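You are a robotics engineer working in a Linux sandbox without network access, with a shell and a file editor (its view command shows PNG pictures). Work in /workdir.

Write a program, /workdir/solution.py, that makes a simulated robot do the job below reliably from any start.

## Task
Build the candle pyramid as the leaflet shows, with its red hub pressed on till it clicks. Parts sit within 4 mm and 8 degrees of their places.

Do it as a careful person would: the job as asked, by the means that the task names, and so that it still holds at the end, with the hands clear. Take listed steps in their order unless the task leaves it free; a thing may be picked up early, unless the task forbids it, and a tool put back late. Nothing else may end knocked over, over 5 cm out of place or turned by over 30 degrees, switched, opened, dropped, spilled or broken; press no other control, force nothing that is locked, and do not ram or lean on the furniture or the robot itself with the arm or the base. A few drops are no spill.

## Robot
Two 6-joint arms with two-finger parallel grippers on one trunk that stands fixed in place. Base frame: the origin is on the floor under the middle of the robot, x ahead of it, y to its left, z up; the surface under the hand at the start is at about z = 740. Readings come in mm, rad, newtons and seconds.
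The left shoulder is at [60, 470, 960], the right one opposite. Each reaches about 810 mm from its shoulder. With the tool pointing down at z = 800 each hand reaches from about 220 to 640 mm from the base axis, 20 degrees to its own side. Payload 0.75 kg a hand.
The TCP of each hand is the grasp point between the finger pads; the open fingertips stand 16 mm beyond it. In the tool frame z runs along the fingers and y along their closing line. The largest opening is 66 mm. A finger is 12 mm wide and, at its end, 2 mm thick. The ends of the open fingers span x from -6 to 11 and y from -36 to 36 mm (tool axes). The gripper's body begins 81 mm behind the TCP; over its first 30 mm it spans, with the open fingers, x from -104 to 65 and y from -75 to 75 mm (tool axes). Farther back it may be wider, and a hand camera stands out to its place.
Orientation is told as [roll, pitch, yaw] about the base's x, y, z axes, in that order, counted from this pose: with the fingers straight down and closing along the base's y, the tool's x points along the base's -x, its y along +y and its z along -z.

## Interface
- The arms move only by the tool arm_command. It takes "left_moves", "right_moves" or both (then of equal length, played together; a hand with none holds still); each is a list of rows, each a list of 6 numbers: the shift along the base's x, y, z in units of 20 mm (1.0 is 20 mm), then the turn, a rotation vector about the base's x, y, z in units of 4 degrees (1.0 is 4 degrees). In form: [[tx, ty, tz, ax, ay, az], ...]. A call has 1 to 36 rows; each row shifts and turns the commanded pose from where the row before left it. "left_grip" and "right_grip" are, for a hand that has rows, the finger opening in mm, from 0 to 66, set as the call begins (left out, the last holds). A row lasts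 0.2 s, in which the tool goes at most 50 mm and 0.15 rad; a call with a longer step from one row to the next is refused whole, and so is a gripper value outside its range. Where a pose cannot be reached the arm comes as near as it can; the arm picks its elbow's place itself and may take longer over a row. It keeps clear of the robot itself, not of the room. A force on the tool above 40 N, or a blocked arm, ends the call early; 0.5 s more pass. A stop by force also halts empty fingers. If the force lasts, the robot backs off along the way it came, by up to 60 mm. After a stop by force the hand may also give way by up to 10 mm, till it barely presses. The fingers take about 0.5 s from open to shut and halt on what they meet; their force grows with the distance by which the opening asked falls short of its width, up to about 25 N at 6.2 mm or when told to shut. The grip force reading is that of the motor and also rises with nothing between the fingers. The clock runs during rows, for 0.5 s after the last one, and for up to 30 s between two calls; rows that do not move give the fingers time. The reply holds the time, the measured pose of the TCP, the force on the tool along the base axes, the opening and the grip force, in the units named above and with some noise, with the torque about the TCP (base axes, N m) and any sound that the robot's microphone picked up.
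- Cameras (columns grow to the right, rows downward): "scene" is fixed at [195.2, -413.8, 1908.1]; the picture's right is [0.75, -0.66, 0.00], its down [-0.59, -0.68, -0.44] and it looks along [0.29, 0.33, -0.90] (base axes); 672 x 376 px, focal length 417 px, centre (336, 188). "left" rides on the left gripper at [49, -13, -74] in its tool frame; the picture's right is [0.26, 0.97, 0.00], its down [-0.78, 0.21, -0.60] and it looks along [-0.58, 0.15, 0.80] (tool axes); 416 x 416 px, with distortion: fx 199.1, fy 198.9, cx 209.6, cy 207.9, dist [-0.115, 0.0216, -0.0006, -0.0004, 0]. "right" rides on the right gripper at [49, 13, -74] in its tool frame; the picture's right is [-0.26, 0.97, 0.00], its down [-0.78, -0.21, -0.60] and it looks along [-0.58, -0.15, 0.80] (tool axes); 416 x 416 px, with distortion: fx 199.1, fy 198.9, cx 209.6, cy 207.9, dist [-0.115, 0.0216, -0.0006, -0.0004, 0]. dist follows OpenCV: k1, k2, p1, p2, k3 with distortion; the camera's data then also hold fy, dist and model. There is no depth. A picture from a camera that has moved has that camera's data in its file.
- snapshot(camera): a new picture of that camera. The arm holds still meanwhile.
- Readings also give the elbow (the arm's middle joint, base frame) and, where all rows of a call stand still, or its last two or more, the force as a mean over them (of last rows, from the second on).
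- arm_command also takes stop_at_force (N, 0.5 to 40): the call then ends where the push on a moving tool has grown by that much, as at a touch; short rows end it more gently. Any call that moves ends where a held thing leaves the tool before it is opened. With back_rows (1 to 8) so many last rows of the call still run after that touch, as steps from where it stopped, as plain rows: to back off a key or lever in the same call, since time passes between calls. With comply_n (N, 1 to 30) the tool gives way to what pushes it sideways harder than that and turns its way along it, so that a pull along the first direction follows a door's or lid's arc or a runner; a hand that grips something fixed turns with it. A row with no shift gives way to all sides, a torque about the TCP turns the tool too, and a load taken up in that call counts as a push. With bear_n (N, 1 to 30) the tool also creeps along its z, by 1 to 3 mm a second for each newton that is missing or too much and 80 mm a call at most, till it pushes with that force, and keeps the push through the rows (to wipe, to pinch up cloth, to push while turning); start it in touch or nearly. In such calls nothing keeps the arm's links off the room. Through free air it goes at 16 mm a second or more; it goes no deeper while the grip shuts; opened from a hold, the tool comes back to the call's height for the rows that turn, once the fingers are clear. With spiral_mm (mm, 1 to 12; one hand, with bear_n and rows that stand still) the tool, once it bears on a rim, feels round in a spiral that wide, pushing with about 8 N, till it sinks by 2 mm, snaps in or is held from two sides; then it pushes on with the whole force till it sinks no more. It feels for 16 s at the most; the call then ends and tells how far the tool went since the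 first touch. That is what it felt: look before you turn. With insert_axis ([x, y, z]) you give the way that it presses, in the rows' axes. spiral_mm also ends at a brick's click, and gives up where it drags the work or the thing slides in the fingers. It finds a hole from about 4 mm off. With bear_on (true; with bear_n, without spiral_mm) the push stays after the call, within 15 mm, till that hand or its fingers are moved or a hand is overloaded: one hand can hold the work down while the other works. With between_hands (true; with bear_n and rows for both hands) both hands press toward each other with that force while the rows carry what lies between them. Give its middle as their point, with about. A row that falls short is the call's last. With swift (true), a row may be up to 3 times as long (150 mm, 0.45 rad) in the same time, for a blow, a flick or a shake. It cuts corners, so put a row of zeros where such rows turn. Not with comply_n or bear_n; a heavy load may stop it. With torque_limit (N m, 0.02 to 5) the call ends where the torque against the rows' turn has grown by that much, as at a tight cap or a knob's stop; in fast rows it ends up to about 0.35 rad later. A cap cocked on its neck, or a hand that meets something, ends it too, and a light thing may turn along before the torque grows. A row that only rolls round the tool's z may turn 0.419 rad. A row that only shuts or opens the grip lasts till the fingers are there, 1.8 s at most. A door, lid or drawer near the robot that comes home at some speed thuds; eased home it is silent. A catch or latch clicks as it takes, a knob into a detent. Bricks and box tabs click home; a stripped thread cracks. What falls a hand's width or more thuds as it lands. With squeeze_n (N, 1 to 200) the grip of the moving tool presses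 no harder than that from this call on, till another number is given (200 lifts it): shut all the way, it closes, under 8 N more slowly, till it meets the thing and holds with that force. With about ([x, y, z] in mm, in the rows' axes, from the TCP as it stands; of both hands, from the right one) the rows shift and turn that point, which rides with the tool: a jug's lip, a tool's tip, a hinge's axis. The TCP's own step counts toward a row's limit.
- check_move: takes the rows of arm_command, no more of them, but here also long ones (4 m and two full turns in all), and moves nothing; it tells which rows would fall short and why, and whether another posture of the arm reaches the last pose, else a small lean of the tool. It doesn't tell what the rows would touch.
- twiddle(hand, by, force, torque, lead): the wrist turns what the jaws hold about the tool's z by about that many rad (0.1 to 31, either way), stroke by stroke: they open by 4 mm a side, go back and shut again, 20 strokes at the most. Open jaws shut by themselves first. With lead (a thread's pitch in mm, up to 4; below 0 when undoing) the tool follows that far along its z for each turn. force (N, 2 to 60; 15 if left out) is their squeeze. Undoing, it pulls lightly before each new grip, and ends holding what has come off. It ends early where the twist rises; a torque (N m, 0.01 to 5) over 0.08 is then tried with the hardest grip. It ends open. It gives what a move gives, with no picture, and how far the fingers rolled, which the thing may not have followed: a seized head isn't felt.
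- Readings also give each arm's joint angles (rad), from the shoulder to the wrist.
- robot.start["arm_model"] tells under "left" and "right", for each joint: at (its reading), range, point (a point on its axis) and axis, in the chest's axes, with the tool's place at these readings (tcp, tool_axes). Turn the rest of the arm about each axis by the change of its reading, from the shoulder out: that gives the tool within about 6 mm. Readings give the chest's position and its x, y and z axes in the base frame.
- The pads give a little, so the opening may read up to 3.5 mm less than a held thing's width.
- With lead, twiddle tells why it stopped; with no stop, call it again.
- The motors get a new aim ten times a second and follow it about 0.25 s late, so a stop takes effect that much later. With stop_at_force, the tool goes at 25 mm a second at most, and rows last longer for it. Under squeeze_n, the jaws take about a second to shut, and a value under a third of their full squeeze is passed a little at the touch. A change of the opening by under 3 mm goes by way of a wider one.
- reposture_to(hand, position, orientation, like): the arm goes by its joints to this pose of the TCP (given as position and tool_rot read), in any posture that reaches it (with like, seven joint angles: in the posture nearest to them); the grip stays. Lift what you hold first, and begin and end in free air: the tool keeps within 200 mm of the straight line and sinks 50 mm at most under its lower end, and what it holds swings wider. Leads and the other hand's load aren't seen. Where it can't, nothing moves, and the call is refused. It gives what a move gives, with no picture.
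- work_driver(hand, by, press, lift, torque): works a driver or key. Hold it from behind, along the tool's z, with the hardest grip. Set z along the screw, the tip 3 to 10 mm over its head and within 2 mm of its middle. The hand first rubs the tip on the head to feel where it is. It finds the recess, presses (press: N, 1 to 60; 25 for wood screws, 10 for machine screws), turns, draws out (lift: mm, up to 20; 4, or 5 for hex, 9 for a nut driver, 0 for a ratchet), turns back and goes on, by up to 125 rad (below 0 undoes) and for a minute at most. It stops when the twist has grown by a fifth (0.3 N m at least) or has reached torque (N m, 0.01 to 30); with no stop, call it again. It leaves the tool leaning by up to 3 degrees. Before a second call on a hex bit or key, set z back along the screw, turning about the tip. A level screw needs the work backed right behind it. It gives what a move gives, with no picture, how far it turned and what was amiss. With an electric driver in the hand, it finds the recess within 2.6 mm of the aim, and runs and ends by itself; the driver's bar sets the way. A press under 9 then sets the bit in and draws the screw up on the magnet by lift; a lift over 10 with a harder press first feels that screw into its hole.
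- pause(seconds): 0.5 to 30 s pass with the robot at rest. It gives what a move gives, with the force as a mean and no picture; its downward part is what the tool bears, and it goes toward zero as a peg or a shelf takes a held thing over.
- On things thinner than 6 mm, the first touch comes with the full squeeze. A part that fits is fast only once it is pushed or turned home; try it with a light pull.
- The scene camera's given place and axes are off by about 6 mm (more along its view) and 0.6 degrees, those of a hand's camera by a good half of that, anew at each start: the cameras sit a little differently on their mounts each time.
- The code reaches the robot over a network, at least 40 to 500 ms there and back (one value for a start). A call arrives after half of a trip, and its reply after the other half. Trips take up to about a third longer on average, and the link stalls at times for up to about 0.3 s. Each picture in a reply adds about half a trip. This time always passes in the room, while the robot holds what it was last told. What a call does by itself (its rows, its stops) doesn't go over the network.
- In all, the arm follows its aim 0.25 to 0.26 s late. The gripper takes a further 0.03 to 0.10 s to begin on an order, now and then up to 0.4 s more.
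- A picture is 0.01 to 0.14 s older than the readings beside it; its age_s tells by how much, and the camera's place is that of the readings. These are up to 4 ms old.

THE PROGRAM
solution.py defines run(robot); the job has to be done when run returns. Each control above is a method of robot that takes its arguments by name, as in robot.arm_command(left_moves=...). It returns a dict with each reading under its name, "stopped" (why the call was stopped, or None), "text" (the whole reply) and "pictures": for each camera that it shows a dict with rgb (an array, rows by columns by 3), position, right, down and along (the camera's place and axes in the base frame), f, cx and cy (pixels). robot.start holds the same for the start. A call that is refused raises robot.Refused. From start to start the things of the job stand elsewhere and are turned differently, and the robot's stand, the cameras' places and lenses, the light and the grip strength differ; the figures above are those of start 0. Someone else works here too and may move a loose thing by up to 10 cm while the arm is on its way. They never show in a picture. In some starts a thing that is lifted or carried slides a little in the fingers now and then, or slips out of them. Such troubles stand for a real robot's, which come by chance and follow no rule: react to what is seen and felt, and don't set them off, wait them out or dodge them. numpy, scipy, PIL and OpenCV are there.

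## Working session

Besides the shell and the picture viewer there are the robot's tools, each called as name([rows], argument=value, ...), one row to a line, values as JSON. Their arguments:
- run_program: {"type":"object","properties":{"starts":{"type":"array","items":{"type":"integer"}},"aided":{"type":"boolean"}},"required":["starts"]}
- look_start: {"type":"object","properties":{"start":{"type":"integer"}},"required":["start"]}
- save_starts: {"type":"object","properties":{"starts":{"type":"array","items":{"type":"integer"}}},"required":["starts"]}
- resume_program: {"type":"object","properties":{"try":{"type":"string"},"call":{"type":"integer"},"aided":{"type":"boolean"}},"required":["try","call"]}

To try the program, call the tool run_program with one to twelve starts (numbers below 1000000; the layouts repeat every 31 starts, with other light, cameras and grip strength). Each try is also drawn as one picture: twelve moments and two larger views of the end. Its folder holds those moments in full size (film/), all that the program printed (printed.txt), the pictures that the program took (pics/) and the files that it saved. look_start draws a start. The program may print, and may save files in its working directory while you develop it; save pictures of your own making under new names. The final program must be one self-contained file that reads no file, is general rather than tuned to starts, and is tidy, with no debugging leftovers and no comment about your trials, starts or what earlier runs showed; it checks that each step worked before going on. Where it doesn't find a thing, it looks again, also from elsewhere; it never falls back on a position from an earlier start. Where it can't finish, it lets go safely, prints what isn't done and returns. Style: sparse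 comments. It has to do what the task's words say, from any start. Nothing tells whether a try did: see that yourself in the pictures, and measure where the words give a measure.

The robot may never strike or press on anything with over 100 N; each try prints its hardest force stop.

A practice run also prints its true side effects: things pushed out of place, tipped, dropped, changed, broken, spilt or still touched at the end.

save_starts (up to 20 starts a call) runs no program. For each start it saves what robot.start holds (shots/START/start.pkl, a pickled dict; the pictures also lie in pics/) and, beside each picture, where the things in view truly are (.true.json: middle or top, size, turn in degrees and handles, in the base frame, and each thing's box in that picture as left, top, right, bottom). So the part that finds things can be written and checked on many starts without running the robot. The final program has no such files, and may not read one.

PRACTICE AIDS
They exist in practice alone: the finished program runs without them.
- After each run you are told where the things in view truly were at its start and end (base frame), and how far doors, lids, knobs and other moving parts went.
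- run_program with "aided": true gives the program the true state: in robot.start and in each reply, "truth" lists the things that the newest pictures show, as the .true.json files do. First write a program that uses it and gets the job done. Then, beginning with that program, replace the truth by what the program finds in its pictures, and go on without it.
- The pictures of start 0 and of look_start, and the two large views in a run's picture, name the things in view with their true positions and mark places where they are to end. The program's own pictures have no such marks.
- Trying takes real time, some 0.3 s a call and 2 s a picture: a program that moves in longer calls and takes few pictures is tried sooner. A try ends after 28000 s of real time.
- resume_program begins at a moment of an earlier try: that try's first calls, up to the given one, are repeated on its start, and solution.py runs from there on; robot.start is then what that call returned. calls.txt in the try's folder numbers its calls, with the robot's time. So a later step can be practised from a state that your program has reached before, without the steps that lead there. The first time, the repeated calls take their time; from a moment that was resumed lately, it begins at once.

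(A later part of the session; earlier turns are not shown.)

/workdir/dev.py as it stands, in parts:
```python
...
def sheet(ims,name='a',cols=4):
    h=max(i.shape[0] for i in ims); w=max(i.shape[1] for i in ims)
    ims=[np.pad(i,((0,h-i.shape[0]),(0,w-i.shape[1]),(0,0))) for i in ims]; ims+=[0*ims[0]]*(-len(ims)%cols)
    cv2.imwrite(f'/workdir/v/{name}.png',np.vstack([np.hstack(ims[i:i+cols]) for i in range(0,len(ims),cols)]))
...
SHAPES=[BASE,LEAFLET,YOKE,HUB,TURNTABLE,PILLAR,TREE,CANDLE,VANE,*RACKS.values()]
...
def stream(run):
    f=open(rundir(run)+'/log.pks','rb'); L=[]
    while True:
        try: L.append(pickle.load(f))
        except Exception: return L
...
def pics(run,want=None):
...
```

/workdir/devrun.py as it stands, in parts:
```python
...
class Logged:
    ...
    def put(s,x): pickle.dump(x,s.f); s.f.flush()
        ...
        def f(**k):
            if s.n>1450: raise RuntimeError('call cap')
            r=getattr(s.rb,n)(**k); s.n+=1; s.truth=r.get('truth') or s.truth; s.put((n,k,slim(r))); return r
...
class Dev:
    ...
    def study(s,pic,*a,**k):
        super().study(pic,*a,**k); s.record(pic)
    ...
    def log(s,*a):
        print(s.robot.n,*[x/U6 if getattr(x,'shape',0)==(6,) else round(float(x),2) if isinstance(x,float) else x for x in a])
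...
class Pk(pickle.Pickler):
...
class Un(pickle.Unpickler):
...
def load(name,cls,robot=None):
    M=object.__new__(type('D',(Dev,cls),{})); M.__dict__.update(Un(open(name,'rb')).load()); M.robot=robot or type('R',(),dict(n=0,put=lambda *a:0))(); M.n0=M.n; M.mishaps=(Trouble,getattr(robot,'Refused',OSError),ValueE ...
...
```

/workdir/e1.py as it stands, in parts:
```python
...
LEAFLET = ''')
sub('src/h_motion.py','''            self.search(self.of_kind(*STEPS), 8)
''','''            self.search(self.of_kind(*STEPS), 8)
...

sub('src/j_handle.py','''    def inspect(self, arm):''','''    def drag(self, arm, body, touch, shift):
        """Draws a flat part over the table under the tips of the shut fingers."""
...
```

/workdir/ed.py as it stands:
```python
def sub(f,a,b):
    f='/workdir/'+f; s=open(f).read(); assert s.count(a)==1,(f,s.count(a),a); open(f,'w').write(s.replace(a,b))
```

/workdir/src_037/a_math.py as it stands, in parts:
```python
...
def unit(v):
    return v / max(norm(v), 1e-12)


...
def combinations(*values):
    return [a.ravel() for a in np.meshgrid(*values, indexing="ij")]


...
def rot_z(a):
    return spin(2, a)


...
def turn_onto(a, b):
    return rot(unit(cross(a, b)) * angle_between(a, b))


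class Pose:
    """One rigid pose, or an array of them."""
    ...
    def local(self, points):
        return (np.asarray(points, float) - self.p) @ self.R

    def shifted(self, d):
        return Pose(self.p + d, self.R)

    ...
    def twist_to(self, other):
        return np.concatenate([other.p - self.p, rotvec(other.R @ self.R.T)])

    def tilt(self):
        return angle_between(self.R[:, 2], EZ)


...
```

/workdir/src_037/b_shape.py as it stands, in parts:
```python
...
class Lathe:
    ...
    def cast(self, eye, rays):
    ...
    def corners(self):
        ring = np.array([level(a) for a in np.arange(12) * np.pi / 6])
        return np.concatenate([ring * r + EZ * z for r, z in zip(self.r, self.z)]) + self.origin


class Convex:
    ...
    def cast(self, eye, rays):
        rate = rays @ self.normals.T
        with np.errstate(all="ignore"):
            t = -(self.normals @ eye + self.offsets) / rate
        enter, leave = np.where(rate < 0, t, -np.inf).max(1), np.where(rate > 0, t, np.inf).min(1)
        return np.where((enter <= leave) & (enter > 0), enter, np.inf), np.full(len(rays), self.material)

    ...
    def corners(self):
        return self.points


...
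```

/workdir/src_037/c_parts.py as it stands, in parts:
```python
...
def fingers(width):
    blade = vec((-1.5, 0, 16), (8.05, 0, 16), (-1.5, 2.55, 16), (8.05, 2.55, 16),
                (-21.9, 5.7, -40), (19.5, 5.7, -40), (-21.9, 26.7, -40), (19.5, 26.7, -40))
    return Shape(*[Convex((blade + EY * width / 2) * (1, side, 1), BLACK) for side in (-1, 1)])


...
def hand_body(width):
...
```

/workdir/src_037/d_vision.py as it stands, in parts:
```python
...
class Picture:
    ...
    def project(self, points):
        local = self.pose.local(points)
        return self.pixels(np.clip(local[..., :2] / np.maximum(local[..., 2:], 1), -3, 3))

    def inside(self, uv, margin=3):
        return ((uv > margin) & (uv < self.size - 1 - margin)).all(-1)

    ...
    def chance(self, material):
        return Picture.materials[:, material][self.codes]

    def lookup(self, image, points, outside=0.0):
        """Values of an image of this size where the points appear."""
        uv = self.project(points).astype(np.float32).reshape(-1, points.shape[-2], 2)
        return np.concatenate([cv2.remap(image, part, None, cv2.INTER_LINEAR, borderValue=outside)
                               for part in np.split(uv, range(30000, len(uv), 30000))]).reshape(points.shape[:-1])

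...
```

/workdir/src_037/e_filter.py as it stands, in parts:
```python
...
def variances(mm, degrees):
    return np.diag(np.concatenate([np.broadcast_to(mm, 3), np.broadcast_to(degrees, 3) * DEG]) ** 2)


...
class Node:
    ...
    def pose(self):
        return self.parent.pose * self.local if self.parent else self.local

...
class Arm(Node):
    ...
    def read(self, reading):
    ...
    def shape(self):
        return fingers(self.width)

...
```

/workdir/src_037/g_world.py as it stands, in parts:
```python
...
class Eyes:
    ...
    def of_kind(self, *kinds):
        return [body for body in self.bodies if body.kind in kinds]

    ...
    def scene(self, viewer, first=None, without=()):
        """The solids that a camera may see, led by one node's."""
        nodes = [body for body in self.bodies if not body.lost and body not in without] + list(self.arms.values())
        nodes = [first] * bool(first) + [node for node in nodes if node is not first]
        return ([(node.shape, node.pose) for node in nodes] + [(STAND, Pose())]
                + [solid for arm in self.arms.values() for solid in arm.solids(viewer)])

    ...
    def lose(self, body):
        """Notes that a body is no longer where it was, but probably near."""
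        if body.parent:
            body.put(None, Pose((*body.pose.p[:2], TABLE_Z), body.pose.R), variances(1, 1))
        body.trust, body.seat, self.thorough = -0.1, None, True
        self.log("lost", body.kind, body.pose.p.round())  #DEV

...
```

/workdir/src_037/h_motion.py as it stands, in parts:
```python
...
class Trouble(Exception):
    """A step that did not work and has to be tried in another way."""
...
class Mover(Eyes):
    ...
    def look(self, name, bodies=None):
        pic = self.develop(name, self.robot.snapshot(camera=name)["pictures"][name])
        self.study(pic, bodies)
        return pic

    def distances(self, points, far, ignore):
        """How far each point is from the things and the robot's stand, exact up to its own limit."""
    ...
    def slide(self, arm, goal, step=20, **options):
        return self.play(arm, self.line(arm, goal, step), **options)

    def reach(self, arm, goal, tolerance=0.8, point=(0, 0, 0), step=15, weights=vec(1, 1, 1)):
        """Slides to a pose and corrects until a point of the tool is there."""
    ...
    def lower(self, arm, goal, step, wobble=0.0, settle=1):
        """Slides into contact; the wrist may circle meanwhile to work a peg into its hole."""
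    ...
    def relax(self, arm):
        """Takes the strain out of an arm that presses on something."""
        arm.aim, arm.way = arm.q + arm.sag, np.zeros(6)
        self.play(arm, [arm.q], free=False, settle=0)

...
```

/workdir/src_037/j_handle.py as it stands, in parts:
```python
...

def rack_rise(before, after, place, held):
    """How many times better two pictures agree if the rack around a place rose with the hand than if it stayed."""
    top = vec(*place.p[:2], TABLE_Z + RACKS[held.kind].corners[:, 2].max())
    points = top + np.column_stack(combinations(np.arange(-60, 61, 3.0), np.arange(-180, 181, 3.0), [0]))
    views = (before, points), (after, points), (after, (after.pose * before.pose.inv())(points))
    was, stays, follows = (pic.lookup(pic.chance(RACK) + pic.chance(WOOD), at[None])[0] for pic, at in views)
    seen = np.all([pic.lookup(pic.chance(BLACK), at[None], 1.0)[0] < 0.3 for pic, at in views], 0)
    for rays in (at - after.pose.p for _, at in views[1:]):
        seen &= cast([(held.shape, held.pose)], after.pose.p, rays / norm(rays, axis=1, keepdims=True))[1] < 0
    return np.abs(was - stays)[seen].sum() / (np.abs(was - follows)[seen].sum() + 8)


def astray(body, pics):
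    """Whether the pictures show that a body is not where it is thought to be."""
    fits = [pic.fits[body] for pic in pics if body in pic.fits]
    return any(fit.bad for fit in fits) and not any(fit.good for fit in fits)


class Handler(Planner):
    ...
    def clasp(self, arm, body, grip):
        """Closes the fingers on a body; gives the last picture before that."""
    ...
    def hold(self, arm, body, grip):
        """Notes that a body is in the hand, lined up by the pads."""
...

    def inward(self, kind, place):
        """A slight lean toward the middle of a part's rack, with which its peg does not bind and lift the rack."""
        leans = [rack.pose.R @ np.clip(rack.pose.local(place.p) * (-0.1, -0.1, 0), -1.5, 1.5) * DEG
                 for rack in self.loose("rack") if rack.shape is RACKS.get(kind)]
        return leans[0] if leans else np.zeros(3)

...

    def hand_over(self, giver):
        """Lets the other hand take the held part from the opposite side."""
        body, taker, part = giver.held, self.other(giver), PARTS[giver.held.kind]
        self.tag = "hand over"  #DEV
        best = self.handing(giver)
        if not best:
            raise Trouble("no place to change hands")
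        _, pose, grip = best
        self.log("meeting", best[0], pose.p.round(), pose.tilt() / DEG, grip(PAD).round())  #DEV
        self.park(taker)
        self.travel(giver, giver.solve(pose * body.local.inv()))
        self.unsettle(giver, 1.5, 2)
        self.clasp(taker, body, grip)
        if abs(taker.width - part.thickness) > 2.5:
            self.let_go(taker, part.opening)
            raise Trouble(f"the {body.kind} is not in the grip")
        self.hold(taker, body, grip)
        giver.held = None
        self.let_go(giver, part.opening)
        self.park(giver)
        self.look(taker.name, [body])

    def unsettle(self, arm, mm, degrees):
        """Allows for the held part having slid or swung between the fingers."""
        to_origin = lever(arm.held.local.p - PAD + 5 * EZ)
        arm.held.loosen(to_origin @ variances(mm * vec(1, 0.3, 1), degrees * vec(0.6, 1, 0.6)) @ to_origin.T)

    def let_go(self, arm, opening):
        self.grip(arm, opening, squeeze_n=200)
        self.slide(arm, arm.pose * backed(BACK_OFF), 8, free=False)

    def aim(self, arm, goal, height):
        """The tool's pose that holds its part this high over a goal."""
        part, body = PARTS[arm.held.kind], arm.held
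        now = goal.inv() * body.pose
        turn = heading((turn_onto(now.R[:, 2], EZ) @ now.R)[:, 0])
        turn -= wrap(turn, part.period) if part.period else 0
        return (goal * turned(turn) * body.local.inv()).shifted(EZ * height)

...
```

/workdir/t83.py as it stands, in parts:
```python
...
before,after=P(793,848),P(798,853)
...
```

View /workdir/v/a.png

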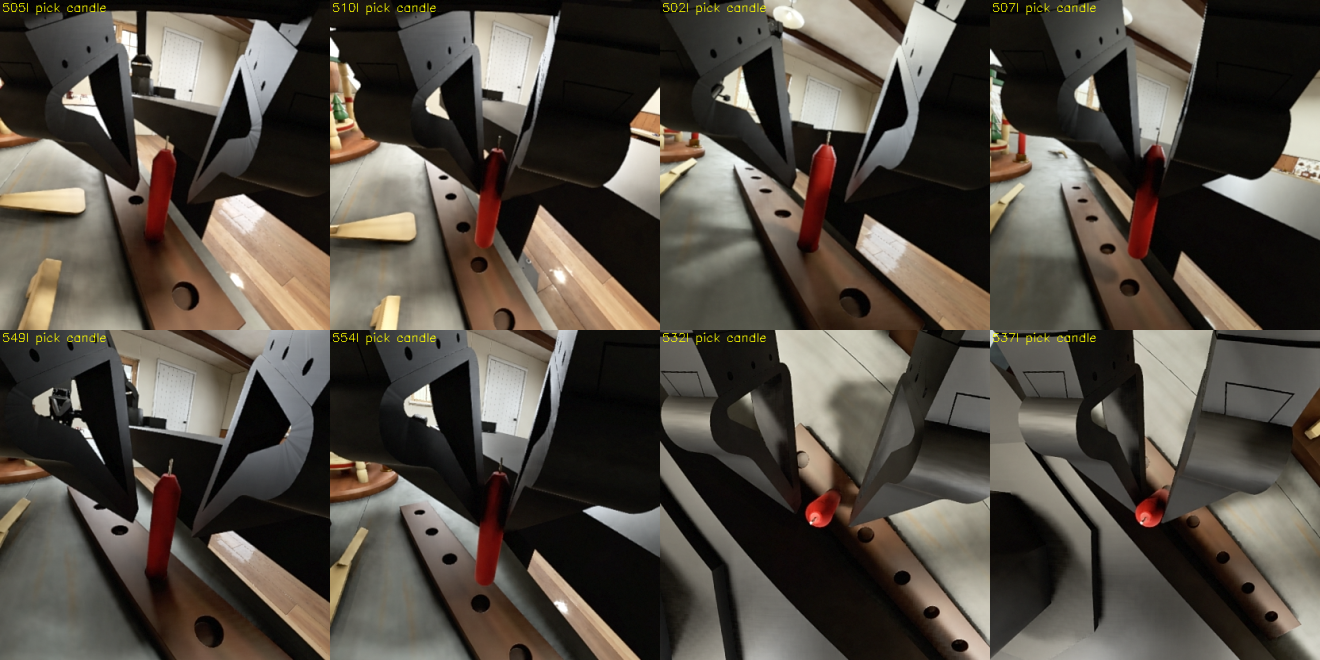

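```bash
cd /workdir; cat > t98.py <<'E'
from devrun import *
import t83
def sample(R,i,j,k,b,f):
    x,y=R[i]['bodies'][k],R[j]['bodies'][k]
    rk=[Pose(*r[2]) for r in R[i]['bodies'] if r[0]=='rack' and r[1] is not None and SHAPES[r[1]] is RACKS[x[0]] and not r[3]]
    def sol(r):
        s=[(SHAPES[s],Pose(*x)) for k,s,x,l,p in r['bodies'] if s is not None and not l and k!='rack']
        for a,w,q in r['arms'].values(): s+=[(fingers(w),Pose(*a)),(hand_body(w),Pose(*a))]
        return s+[(STAND,Pose())]
    for p in (b,f):
        for a in ('r','bodies','solids','truth'): p.__dict__.pop(a,None)
        p.rgb=p.rgb.astype(np.uint8)
    return dict(kind=x[0],before=b,after=f,place=Pose(*x[2]),held=(SHAPES[y[1]],Pose(*y[2])),rack=rk[0] if rk else None,s0=sol(R[i]),s1=sol(R[j]))
D=[dict(sample(t83.R,793,798,t83.j,t83.before,t83.after),name='POS')]
for run in sorted(glob.glob('runs/037*')):
    run=run[5:]; R={e[1]:e[2] for e in stream(run) if e[0]=='pic'}; I=sorted(R); W=[]
    for i,j in zip(I,I[1:]):
      for k,(x,y) in enumerate(zip(R[i]['bodies'],R[j]['bodies'])):
        if x[0] in RACKS and x[4] is None and y[4] in HANDS and Pose(*x[2]).tilt()<8*DEG: W.append((i,j,k))
    P={p.i:p for p in pics(run,lambda n,r:any(n in w[:2] for w in W))}
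    D+=[dict(sample(R,i,j,k,P[i],P[j]),name=f'{run[-3:]}:{j}') for i,j,k in W]
Pk(open('rackpairs.pkl','wb')).dump(D); print(len(D),sum(d['rack'] is None for d in D))
E
python t98.py; cat > t99.py <<'E'
from devrun import *
import copy
D=Un(open('rackpairs.pkl','rb')).load()
def rise(d,after,rack,margin):
    before=d['before']; x,y,z=RACKS[d['kind']].corners.max(0)
    points = rack(np.column_stack(combinations(np.arange(-x-margin, x+margin, 3.0), np.arange(-y-margin, y+margin, 3.0), [z])))
    views = (before, points), (after, points), (after, (after.pose * before.pose.inv())(points))
    was, stays, follows = (pic.lookup(pic.chance(RACK) + pic.chance(WOOD), at[None])[0] for pic, at in views)
    seen = np.all([pic.inside(pic.project(at)) for pic,at in views],0)
    for (pic,at),s in zip(views,(d['s0'],d['s1'],d['s1'])):
        rays=at-pic.pose.p
        seen &= cast(s, pic.pose.p, rays / norm(rays, axis=1, keepdims=True))[0] > norm(rays,axis=1)
    w=seen/(1+(norm(points-d['place'].p,axis=1)/100)**2)
    return (np.abs(was - stays)@w)/(np.abs(was - follows)@w+8)
for d in D:
    for p in (d['before'],d['after']): p.rgb=p.rgb.astype(np.float32)
    if d['rack'] is None: print(d['name'],d['kind'],'no rack'); continue
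    sh=RACKS[d['kind']]
    f0=Fit(d['before'],[(sh,d['rack'])]+d['s0'],0,variances((4,4,1),(.5,.5,2)))
    f1=Fit(d['after'],[(sh,f0.pose)]+d['s1'],0,variances((2,2,1),(.5,.5,1)))
    f2=Fit(d['after'],[(sh,d['after'].pose*d['before'].pose.inv()*f0.pose)]+d['s1'],0,variances(2,3))
    syn=copy.copy(d['before']); syn.pose=d['after'].pose; syn.rgb=np.roll(syn.rgb,(3,3),(0,1)); syn.__dict__.pop('codes',0)
    f3=Fit(syn,[(sh,f0.pose)]+d['s1'],0,variances((2,2,1),(.5,.5,1)))
    print(d['name'],d['kind'],'rise %.2f %.2f syn %.2f %.2f'%(rise(d,d['after'],f0.pose,0),rise(d,d['after'],f0.pose,6),rise(d,syn,f0.pose,0),rise(d,syn,f0.pose,6)),*['%d/%d'%(f.count,f.support*100) for f in (f0,f1,f2,f3)],'moved %.1f %.1f'%(norm(f1.pose.p-f0.pose.p),norm(f3.pose.p-f0.pose.p)))
E
python t99.py > /tmp/o.txt; sort -k4 -n -r /tmp/o.txt | head -24; echo; sort -k7 -n /tmp/o.txt | head -12
```

```text
99 3
POS vane rise 1.42 1.37 syn 1.81 1.68 168/100 175/65 187/94 170/69 moved 3.1 2.5
395:444 candle rise 1.10 1.13 syn 2.45 2.88 114/59 56/100 68/44 49/46 moved 1.6 2.0
376:429 candle rise 1.08 1.04 syn 2.45 3.09 121/16 90/11 92/10 89/30 moved 0.1 0.1
395:478 candle rise 1.02 1.05 syn 2.50 2.45 108/53 80/93 112/40 69/49 moved 0.4 1.8
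386:507 candle rise 1.01 0.90 syn 1.65 1.94 147/36 159/46 176/39 160/5 moved 0.6 4.9
401:526 candle rise 1.00 0.93 syn 2.04 2.18 151/73 149/62 144/35 114/62 moved 1.7 4.3
383:475 candle rise 0.89 0.81 syn 2.71 2.91 90/30 82/40 75/36 72/26 moved 0.5 1.1
388:554 candle rise 0.85 0.67 syn 2.26 2.62 68/58 110/47 171/40 103/4 moved 1.7 1.7
399:537 candle rise 0.81 0.80 syn 2.07 2.64 101/66 128/59 132/27 114/32 moved 2.6 5.3
401:492 candle rise 0.74 0.71 syn 1.87 2.23 82/67 80/96 81/54 65/56 moved 1.7 0.3
401:424 candle rise 0.66 0.80 syn 2.51 2.76 62/66 79/79 103/41 62/37 moved 1.4 5.0
399:495 candle rise 0.66 0.67 syn 1.63 2.44 41/80 80/70 84/30 78/37 moved 1.2 1.3
402:537 candle rise 0.65 0.61 syn 2.57 2.87 16/33 90/76 67/71 10/7 moved 2.7 2.1
402:498 candle rise 0.63 0.61 syn 1.29 1.37 58/43 141/53 93/69 55/25 moved 7.8 5.7
397:470 candle rise 0.59 0.47 syn 3.87 4.55 86/95 82/95 78/54 95/1 moved 4.2 0.4
388:498 candle rise 0.59 0.47 syn 2.27 2.61 65/63 108/49 158/32 149/4 moved 1.7 1.2
396:477 candle rise 0.57 0.57 syn 3.03 3.27 36/25 87/63 75/43 141/54 moved 4.8 19.0
383:510 candle rise 0.57 0.59 syn 1.89 2.17 82/70 116/57 75/30 85/36 moved 1.3 7.4
402:417 candle rise 0.54 0.47 syn 1.56 1.85 54/74 50/68 0/0 45/63 moved 1.3 7.2
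388:421 candle rise 0.54 0.49 syn 3.30 3.04 52/58 114/67 128/70 74/27 moved 2.6 8.6
395:370 candle rise 0.52 0.55 syn 0.81 1.56 91/83 81/92 84/51 64/76 moved 1.3 5.6
386:523 candle rise 0.47 0.56 syn 3.01 3.63 172/29 165/50 169/48 152/10 moved 0.8 2.6
386:469 candle rise 0.47 0.53 syn 2.60 2.47 144/8 119/31 161/13 148/1 moved 3.6 1.8
397:585 candle rise 0.46 0.55 syn 4.09 4.07 64/42 105/43 107/33 114/6 moved 5.6 5.1

389:369 candle no rack
389:475 candle no rack
389:512 candle no rack
389:193 pillar rise 0.17 0.22 syn 0.69 1.51 103/98 55/96 94/28 37/70 moved 2.5 2.1
402:250 pillar rise 0.24 0.33 syn 0.74 1.78 76/97 46/93 80/26 28/75 moved 2.3 3.3
395:370 candle rise 0.52 0.55 syn 0.81 1.56 91/83 81/92 84/51 64/76 moved 1.3 5.6
376:510 candle rise 0.19 0.20 syn 1.02 2.10 198/98 98/98 196/2 100/61 moved 0.9 8.7
396:285 pillar rise 0.17 0.20 syn 1.02 1.91 91/98 44/95 71/33 22/14 moved 1.1 0.5
396:320 pillar rise 0.20 0.25 syn 1.03 2.09 106/100 83/100 98/52 47/39 moved 2.5 2.9
399:299 pillar rise 0.15 0.17 syn 1.05 1.87 142/98 86/97 140/26 77/32 moved 0.8 4.2
383:280 pillar rise 0.24 0.27 syn 1.06 1.87 115/100 74/94 103/49 67/43 moved 2.9 4.8
388:302 pillar rise 0.29 0.36 syn 1.07 3.00 154/99 85/95 143/24 55/56 moved 2.9 5.8
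```

```bash
cd /workdir; cat > t100.py <<'E'
from devrun import *
import copy
D=Un(open('rackpairs.pkl','rb')).load()
def rise(d,after,show=None):
    before=d['before']; x,y,z=RACKS[d['kind']].corners.max(0)
    rack=d['rack'] or Pose(d['place'].p*(1,1,0)+EZ*TABLE_Z,rot_z(-np.pi/2))
    c=rack.local(d['place'].p)
    X,Y=np.meshgrid(np.arange(max(-x-6,c[0]-110),min(x+6,c[0]+110),1.5),np.arange(-y-6,y+6,1.5))
    points=rack(np.column_stack([X.ravel(),Y.ravel(),np.full(X.size,z)]))
    views = (before, points), (after, points), (after, (after.pose * before.pose.inv())(points))
    maps=[];masks=[]
    for (pic,at),s in zip(views,(d['s0'],d['s1'],d['s1'])):
        rays=at-pic.pose.p
        seen=pic.inside(pic.project(at))&(cast(s[:-1], pic.pose.p, rays / norm(rays, axis=1, keepdims=True))[0] > norm(rays,axis=1))
        seen=cv2.erode(seen.reshape(X.shape).astype('f4'),np.ones((3,3)))
        light=pic.lookup(np.log(pic.rgb[...,0]+12),at[None])[0].reshape(X.shape)
        fine,coarse=(cv2.GaussianBlur(light*seen,(0,0),s)/(cv2.GaussianBlur(seen,(0,0),s)+1e-3) for s in (1.2,5))
        maps.append((fine-coarse)*seen); masks.append(seen)
    out=[]
    for k in (1,2):
        cor=lambda a,b: cv2.matchTemplate(np.pad(a,4),b,cv2.TM_CCORR)
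        out.append((cor(maps[0],maps[k])/np.sqrt((cor(maps[0]**2,masks[k])+1)*(cor(masks[0],maps[k]**2)+1))).max())
    if show is not None: show.append(cv2.resize(np.clip(np.vstack(maps)*200+128*np.vstack(masks),0,255).astype('u1'),(300,250))[...,None].repeat(3,2))
    return out
show=[]
for d in D:
    for p in (d['before'],d['after']): p.rgb=p.rgb.astype(np.float32)
    syn=copy.copy(d['before']); syn.pose=d['after'].pose; syn.rgb=np.roll(syn.rgb,(3,3),(0,1)); syn.__dict__.pop('codes',0)
    a=rise(d,d['after'],show if d['name'] in ('POS','395:444','376:429','386:507','402:537','402:498','389:193','402:417') else None); b=rise(d,syn)
    print(d['name'],d['kind'],'diff %.2f stay %.2f follow %.2f syn %.2f'%(a[1]-a[0],*a,b[1]-b[0]))
sheet(show)
E
python t100.py > /tmp/o.txt; sort -k4 -n -r /tmp/o.txt | head -14; echo; sort -k10 -n /tmp/o.txt | head -8
```

```text
POS vane diff 0.69 stay 0.08 follow 0.77 syn 0.85
402:417 candle diff -0.13 stay 0.78 follow 0.65 syn 0.08
395:370 candle diff -0.14 stay 0.46 follow 0.32 syn 0.59
402:341 pillar diff -0.21 stay 0.40 follow 0.19 syn 0.68
376:429 candle diff -0.21 stay 0.65 follow 0.44 syn 0.77
402:498 candle diff -0.22 stay 0.79 follow 0.57 syn 0.40
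376:510 candle diff -0.23 stay 0.53 follow 0.29 syn 0.71
401:492 candle diff -0.30 stay 0.79 follow 0.49 syn 0.55
399:495 candle diff -0.32 stay 0.61 follow 0.29 syn 0.66
389:475 candle diff -0.33 stay 0.74 follow 0.41 syn 0.47
395:444 candle diff -0.35 stay 0.82 follow 0.47 syn 0.52
388:302 pillar diff -0.38 stay 0.52 follow 0.14 syn 0.63
401:424 candle diff -0.39 stay 0.57 follow 0.18 syn 0.67
376:66 vane diff -0.39 stay 0.57 follow 0.18 syn 0.59

402:417 candle diff -0.13 stay 0.78 follow 0.65 syn 0.08
401:526 candle diff -0.89 stay 0.92 follow 0.03 syn 0.37
391:384 candle diff -0.53 stay 0.82 follow 0.29 syn 0.39
402:498 candle diff -0.22 stay 0.79 follow 0.57 syn 0.40
383:475 candle diff -0.47 stay 0.83 follow 0.36 syn 0.46
389:475 candle diff -0.33 stay 0.74 follow 0.41 syn 0.47
399:537 candle diff -0.70 stay 0.88 follow 0.19 syn 0.47
397:711 vane diff -0.67 stay 0.78 follow 0.10 syn 0.50
```

View /workdir/v/a.png

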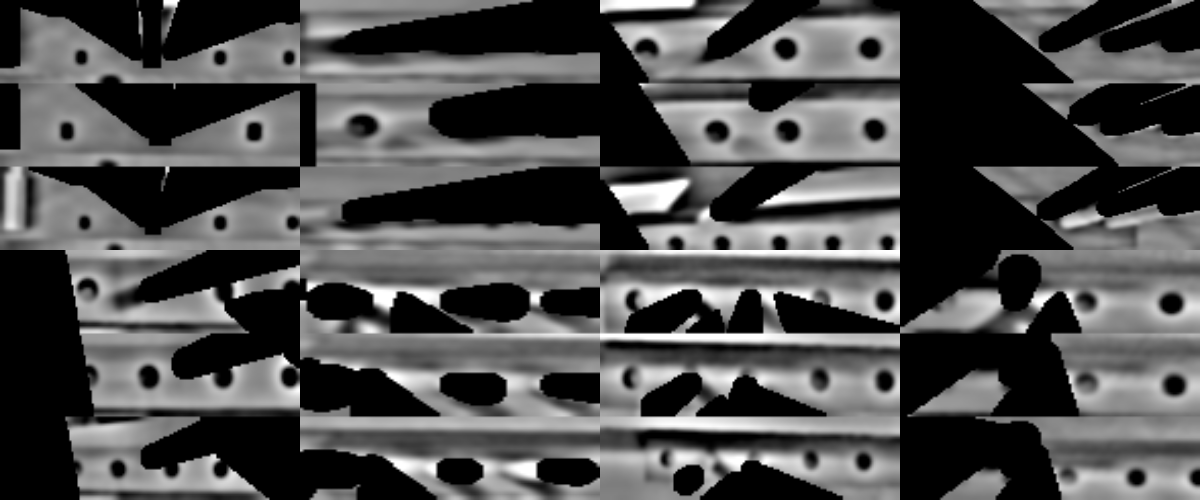

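```bash
cd /workdir; cat > fixE.py <<'E'
from ed import sub
s=open('src/j_handle.py').read()
a=s.index('def rack_rise('); b=s.index('def astray(')
s=s[:a]+'''def texture(pic, points):
    """The fine contrast that a picture shows on a grid of points, and which of them it sees."""
    rays = (points - pic.pose.p).reshape(-1, 3)
    seen = cast(pic.hiders, pic.pose.p, rays / norm(rays, axis=1, keepdims=True))[0] > norm(rays, axis=1)
    seen = cv2.erode(np.float32(seen.reshape(points.shape[:2]) & pic.inside(pic.project(points))), np.ones((3, 3)))
    light = pic.lookup(np.log(pic.rgb[..., 0] + 12), points) * seen
    fine, coarse = (cv2.GaussianBlur(light, (0, 0), s) / (cv2.GaussianBlur(seen, (0, 0), s) + 1e-3) for s in (1.2, 5))
    return (fine - coarse) * seen, seen


def rack_rise(before, after, rack, place):
    """How much better two pictures agree if the rack around a place rose with the hand than if it stayed."""
    def overlap(a, b):
        return cv2.matchTemplate(np.pad(a, 4), b, cv2.TM_CCORR)

    (x, y, z), middle = rack.shape.corners.max(0) + (6, 6, 0), rack.pose.local(place.p)[0]
    along, across = np.arange(max(-x, middle - 110), min(x, middle + 110), 1.5), np.arange(-y, y, 1.5)
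    points = rack.pose(np.concatenate(np.meshgrid(along, across, [z]), -1))
    was, seen = texture(before, points)
    risen, stayed = ((overlap(was, now) / np.sqrt((overlap(was ** 2, shown) + 1) * (overlap(seen, now ** 2) + 1))).max()
                     for now, shown in (texture(after, at) for at in ((after.pose * before.pose.inv())(points), points)))
    return risen - stayed


'''+s[b:]
a=s.index('    def inward('); b=s.index('    def hand_over(')
s=s[:a]+'''    def rack_of(self, body):
        """The rack in which a part stands, if any."""
        racks = [rack for rack in self.of_kind("rack") if rack.shape is RACKS.get(body.kind, False)
                 and (np.abs(rack.pose.local(body.pose.p)) < rack.shape.corners.max(0) + 15).all()]
        return racks[0] if racks and not body.parent and body.pose.tilt() < 10 * DEG else None

    def draw_out(self, arm, place, rack):
        """Lifts the held part out of its hole; leaning a little toward a rack's middle, it does not bind in it."""
        lean = rack.pose.R @ np.clip(rack.pose.local(place.p) * (-0.1, -0.1, 0), -1.5, 1.5) * DEG if rack else 0
        righted = Pose(place.p, turn_onto(place.R[:, 2], unit(EZ + lean)) @ place.R)
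        first, last = (15, PARTS["yoke"].rise) if arm.held.kind == "yoke" else (3, 40)
        self.slide(arm, self.aim(arm, righted, first), 1.5, free=False, settle=0)
        self.slide(arm, self.aim(arm, righted, last), 5, free=False)

    def pick(self, arm, body, grip):
        part = PARTS[body.kind]
        self.tag = "pick " + body.kind  #DEV
        before = self.clasp(arm, body, grip)
        place, rack, caught = body.pose, self.rack_of(body), -4.5 < arm.width - part.thickness < 6.5
        pegged = body.parent or rack or body.kind in RACKS and place.tilt() < 8 * DEG
        either_face = body.kind == "vane" and not pegged and abs(place.R[2, 2]) > 0.6
        overturned = either_face and (not caught or (arm.width < TAB_WIDTH) != (place.R[2, 2] < 0))
        if overturned:
            body.put(None, place * OVERTURNED, variances(3, 3))
            grip = OVERTURNED.inv() * grip
            self.log("overturned")  #DEV
        if not caught:
            self.let_go(arm, part.opening)
            if not overturned or self.setbacks % 2:
                self.lose(body)
            raise Trouble(f"the {body.kind} is not in the grip")
        self.hold(arm, body, grip)
        self.unsettle(arm, 3.0 * overturned, 3.0 * overturned)
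        if pegged:
            self.draw_out(arm, place, rack)
        else:
            self.slide(arm, arm.pose.shifted(EZ * 38), 5, free=False)
        was = body.local  #DEV
        after = self.look(arm.name, [body])
        self.log("lifted", arm.width, was.twist_to(body.local), *["rise", float(rack_rise(before, after, rack, place))] if rack else ())  #DEV
        if rack and rack_rise(before, after, rack, place) > 0.1:
            self.reach(arm, self.aim(arm, place, 19), 0.8, body.local.p, 3)
            self.lower(arm, self.aim(arm, place, 0), 1.5, 1.0)
            self.relax(arm)
            body.put(None, place, variances((4, 4, 1), (2, 2, 4)))
            arm.held = None
            self.let_go(arm, part.opening)
            raise Trouble(f"the {body.kind} sticks in its rack")

'''+s[b:]
open('src/j_handle.py','w').write(s)
sub('src/h_motion.py','''        self.study(pic, bodies)
        return pic
''','''        self.study(pic, bodies)
        pic.hiders = self.scene(name, without=self.of_kind("rack"))
        return pic
''')
E
python fixE.py; cat > t101.py <<'E'
from devrun import *
import types
o=[]
for d in Un(open('rackpairs.pkl','rb')).load():
    if d['rack'] is None: continue
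    for p,s in ((d['before'],d['s0']),(d['after'],d['s1'])): p.rgb=p.rgb.astype(np.float32); p.hiders=s
    o.append((round(float(rack_rise(d['before'],d['after'],types.SimpleNamespace(shape=RACKS[d['kind']],pose=d['rack']),d['place'])),2),d['name']))
print(sorted(o)[::-1][:8])
E
python t101.py; sed -n '/^589 over/,$p' runs/037_start388/out.txt | cut -c1-170 | head -40; head -20 runs/037_start389/out.txt | cut -c1-330
```

```text
[(0.69, 'POS'), (-0.14, '395:370'), (-0.18, '402:417'), (-0.21, '402:341'), (-0.21, '376:429'), (-0.23, '376:510'), (-0.3, '401:492'), (-0.32, '399:495')]
589 over [-0.1  0.4 18.3] tilt [-0.2  0.1] sig 0.3 Fz 2.0  e0.4 L:ba157/82,ca94/85 R:ba77/90,ca35/100 
599 pushed [0.1 0.  5.9] tilt [0.2 0.1] sig 0.4 Fz 3.0 .3>2.6>1.2>1.5>4.0>1.3>3.0 L:ba155/92,ca61/83 R:ba71/84,ca25/100 
602 pushed [ 0.1 -0.5 -0.2] tilt [0.4 0.4] sig 0.5 Fz 4.8  L:ba166/72,ca52/86 R:ba72/88,ca21/100 
607 sits candle after 1 [-0.56 -0.27 -0.34] 0.38 0.8
== checkpoint 607 t=1133 cpu 35
607 candle []
607 lost candle [251. 263. 757.]
candle: out of reach; trying again
== checkpoint 609 t=1138 cpu 35
612 scene discover 0.0s [] unsure ca0.2
614 left discover 0.0s [] unsure 
614 candle []
614 lost candle [252. 263. 758.]
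candle: out of reach; trying again
== checkpoint 616 t=1157 cpu 36
618 scene discover 0.0s [] unsure ca0.2
620 left discover 0.0s [] unsure 
620 candle []
620 lost candle [252. 264. 756.]
candle: out of reach; trying again
== checkpoint 622 t=1167 cpu 36
624 scene discover 0.0s [] unsure ca0.2
626 left discover 0.0s [] unsure 
626 candle []
626 lost candle [252. 264. 756.]
candle: out of reach; trying again
== checkpoint 628 t=1178 cpu 37
630 scene discover 0.0s [] unsure ca0.2
632 left discover 0.0s [] unsure 
632 candle []
632 lost candle [251. 263. 757.]
candle: out of reach; trying again
== checkpoint 634 t=1190 cpu 37
636 scene discover 0.0s [] unsure ca0.2
638 left discover 0.0s [] unsure 
638 candle []
638 lost candle [252. 263. 757.]
candle: out of reach; trying again
== checkpoint 640 t=1200 cpu 38
642 scene discover 0.0s [] unsure ca0.2
5 scene discover 1.7s [('base', 0, 579, -96, 0.96), ('leaflet', 1, 704, -74, 1.0), ('yoke', 2, 310, -320, 0.97), ('hub', 3, 312, -490, 0.98), ('turntable', 5, 450, -491, 0.8), ('rack', 8, 474, 181, 1.0)] unsure tu0.2 ra ra pi pi pi tr tr tr ca ca ca va va va va va va
7 left discover 0.5s [('tree', 10, 389, 279, 1.0), ('tree', 10, 269, 3, 1.0), ('tree', 10, 333, 357, 0.93), ('candle', 12, 281, 358, 1.0), ('vane', 13, 376, -179, 1.0), ('vane', 13, 544, 121, 0.97), ('vane', 13, 474, 473, 1.0), ('vane', 13, 624, 50, 0.97)] unsure tu0.2 ra ra pi pi pi tr0.2 tr0.2 tr0.2 ca0.1 ca ca va0.2 va va
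10 right discover 0.7s [('turntable', 4, 434, -467, 0.82), ('rack', 6, 557, -399, 0.92), ('pillar', 9, 564, -344, 0.99), ('pillar', 9, 570, -299, 0.98), ('pillar', 9, 559, -389, 0.98), ('vane', 13, 365, -25, 1.0)] unsure tu0.2 ra tr0.2 tr0.2 ca0.1 ca ca va
13 left discover 0.2s [('candle', 12, 277, 344, 1.0), ('candle', 12, 285, 301, 1.0), ('candle', 12, 284, 254, 0.91), ('vane', 13, 691, 222, 0.96)] unsure tu0.2 ra ca0.1
15 left discover 0.1s [('candle', 12, 291, 349, 1.0)] unsure tu0.2 ra
17 right discover 0.0s [] unsure ra
20 right discover 0.0s [] unsure ra
22 left discover 0.1s [] unsure ra
22 rack placed candle [0. 0. 0.] [290. 225. 740.] -0.1
== checkpoint 22 t=61 cpu 5
22 site [576. -89. 740.] 16.33 [(5.5, array([490., -70.]))]
29 at grip [ 0.36 -0.11  0.24  0.15  0.18  0.08]
31 closed 16.3 [-0.87 -0.27  0.44  0.05 -0.02  0.12]
33 lifted 16.3 [-1.05 -0.32  0.36 -0.03 -1.75 -0.05]
33 put down base 5.96 [490. -70. 740.] 0.0
== checkpoint 42 t=98 cpu 10
42 site [492. -69. 740.] 4.43 []
42 turntable [(0.75, 'right', 0)]
42 take [ 437. -467.  740.] 0.29 grip [-1. -4. 82.] 35.0
50 at grip [-0.81 -0.47  0.17  0.18  0.06 -0.11]
```

```bash
cd /workdir && ls && wc -l src/*.py && cat build.py && cat fa.sh
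```

```text
__pycache__
an1.py
an2.py
an3.py
an4.py
an5.py
ba.py
basepos.py
build.py
cal_005_start0.pkl
cal_011_start5.pkl
cal_011_start7.pkl
chk.py
col.py
col_012_start62.npz
col_012_start81.npz
col_013_start109.npz
col_013_start110.npz
col_013_start113.npz
col_013_start116.npz
col_013_start97.npz
colours.txt
cstat.py
dev.py
devrun.py
e1.py
e2.py
e3.py
e4.py
e5.py
e6.py
ed.py
endp.py
endv.py
ev1.py
ev2.py
ev3.py
f.sh
fa.sh
fake.py
fill.py
final.py
final_033.py
fixA.py
fixB.py
fixC.py
fixD.py
fixE.py
full.py
jl.py
jl2.py
kin.py
lay.py
lay.txt
lay2.py
lean.py
mkcal.py
mkworld.py
mont.pyc
near_014_start0.npz
near_014_start2.npz
near_015_start2.npz
near_016_start0.npz
near_016_start2.npz
near_017_start0.npz
near_017_start2.npz
near_021_start0.npz
near_022_start0.npz
o.sh
p1.py
p2.py
p3.py
p4.py
p5.py
p6.py
p7.py
p8.py
pf.py
pics
pm.py
rackpairs.pkl
rep.py
runs
sh.py
shots
sim0.py
solution.py
src
src_024
src_030
src_030b
src_032
src_032b
src_033
src_033pre
src_034
src_036
src_037
src_bak1
src_bak2
stab.py
start0
t1.py
t10.py
t100.py
t101.py
t11.py
t12.py
t13.py
t14.py
t15.py
t16.py
t17.py
t18.py
t19.py
t2.py
t20.py
t21.py
t22.py
t23.py
t24.py
t25.py
t26.py
t27.py
t28.py
t29.py
t3.py
t30.py
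t31.py
t32.py
t33.py
t34.py
t35.py
t36.py
t37.py
t38.py
t39.py
t4.py
t40.py
t41.py
t42.py
t43.py
t44.py
t45.py
t46.py
t47.py
t48.py
t49.py
t5.py
t50.py
t51.py
t52.py
t53.py
t54.py
t55.py
t56.py
t57.py
t58.py
t59.py
t6.py
t60.py
t61.py
t62.py
t63.py
t64.py
t65.py
t66.py
t67.py
t68.py
t69.py
t7.py
t70.py
t8.py
t80.py
t81.py
t82.py
t83.py
t84.py
t85.py
t86.py
t87.py
t88.py
t89.py
t9.py
t90.py
t91.py
t92.py
t93.py
t94.py
t95.py
t96.py
t97.py
t98.py
t99.py
tr.py
train.py
turns.py
v
wrap.py
xlib.py
zo.py
zz.py
   163 src/a_math.py
   180 src/b_shape.py
    90 src/c_parts.py
   291 src/d_vision.py
   252 src/e_filter.py
   183 src/f_detect.py
   265 src/g_world.py
   340 src/h_motion.py
   380 src/i_plan.py
   397 src/j_handle.py
   252 src/k_build.py
  2793 total
import glob,re,ast,sys
s=''.join(open(f).read() for f in sorted(glob.glob('/workdir/src/*.py')))
s=''.join(l for l in s.splitlines(True) if '#DEV' not in l)
open('/workdir/final.py','w').write(s)
T=ast.parse(s); names=set(); used={}
for n in ast.walk(T):
    if isinstance(n,(ast.FunctionDef,ast.ClassDef)): names.add(n.name)
    if isinstance(n,ast.Name): (names.add(n.id) if isinstance(n.ctx,ast.Store) else used.__setitem__(n.id,1))
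    if isinstance(n,ast.Attribute): (names.add(n.attr) if isinstance(n.ctx,ast.Store) else used.__setitem__(n.attr,1))
print('lines',s.count('\n'),'unused',sorted(n for n in names if n not in used and not n.startswith('_')))
for f in ast.walk(T):
    if isinstance(f,ast.FunctionDef):
        st={n.id for n in ast.walk(f) if isinstance(n,ast.Name) and isinstance(n.ctx,ast.Store)}|{a.arg for a in f.args.args}
        ld={n.id for n in ast.walk(f) if isinstance(n,ast.Name) and isinstance(n.ctx,ast.Load)}
        if st-ld-{'_','self'}: print(' unused in',f.name,st-ld-{'_','self'})
print('long lines',sum(len(l)>120 for l in s.split('\n')),max(map(len,s.split('\n'))))
#!/bin/bash
# fa.sh layouts... -> /tmp/fa_N.txt
printf '%s\n' "$@" | xargs -P2 -I{} sh -c 'V=1 timeout 1500 python -u fake.py {} > /tmp/fa_{}.txt 2>&1'
for n in "$@"; do grep 'trying\|Not in\|Error' /tmp/fa_$n.txt | sort | uniq -c; tail -1 /tmp/fa_$n.txt | sed 's/Rpi Rpi Rpi Ryo/P/;s/ | base moved/ b/;s/calls.*pics/p/'; done
```

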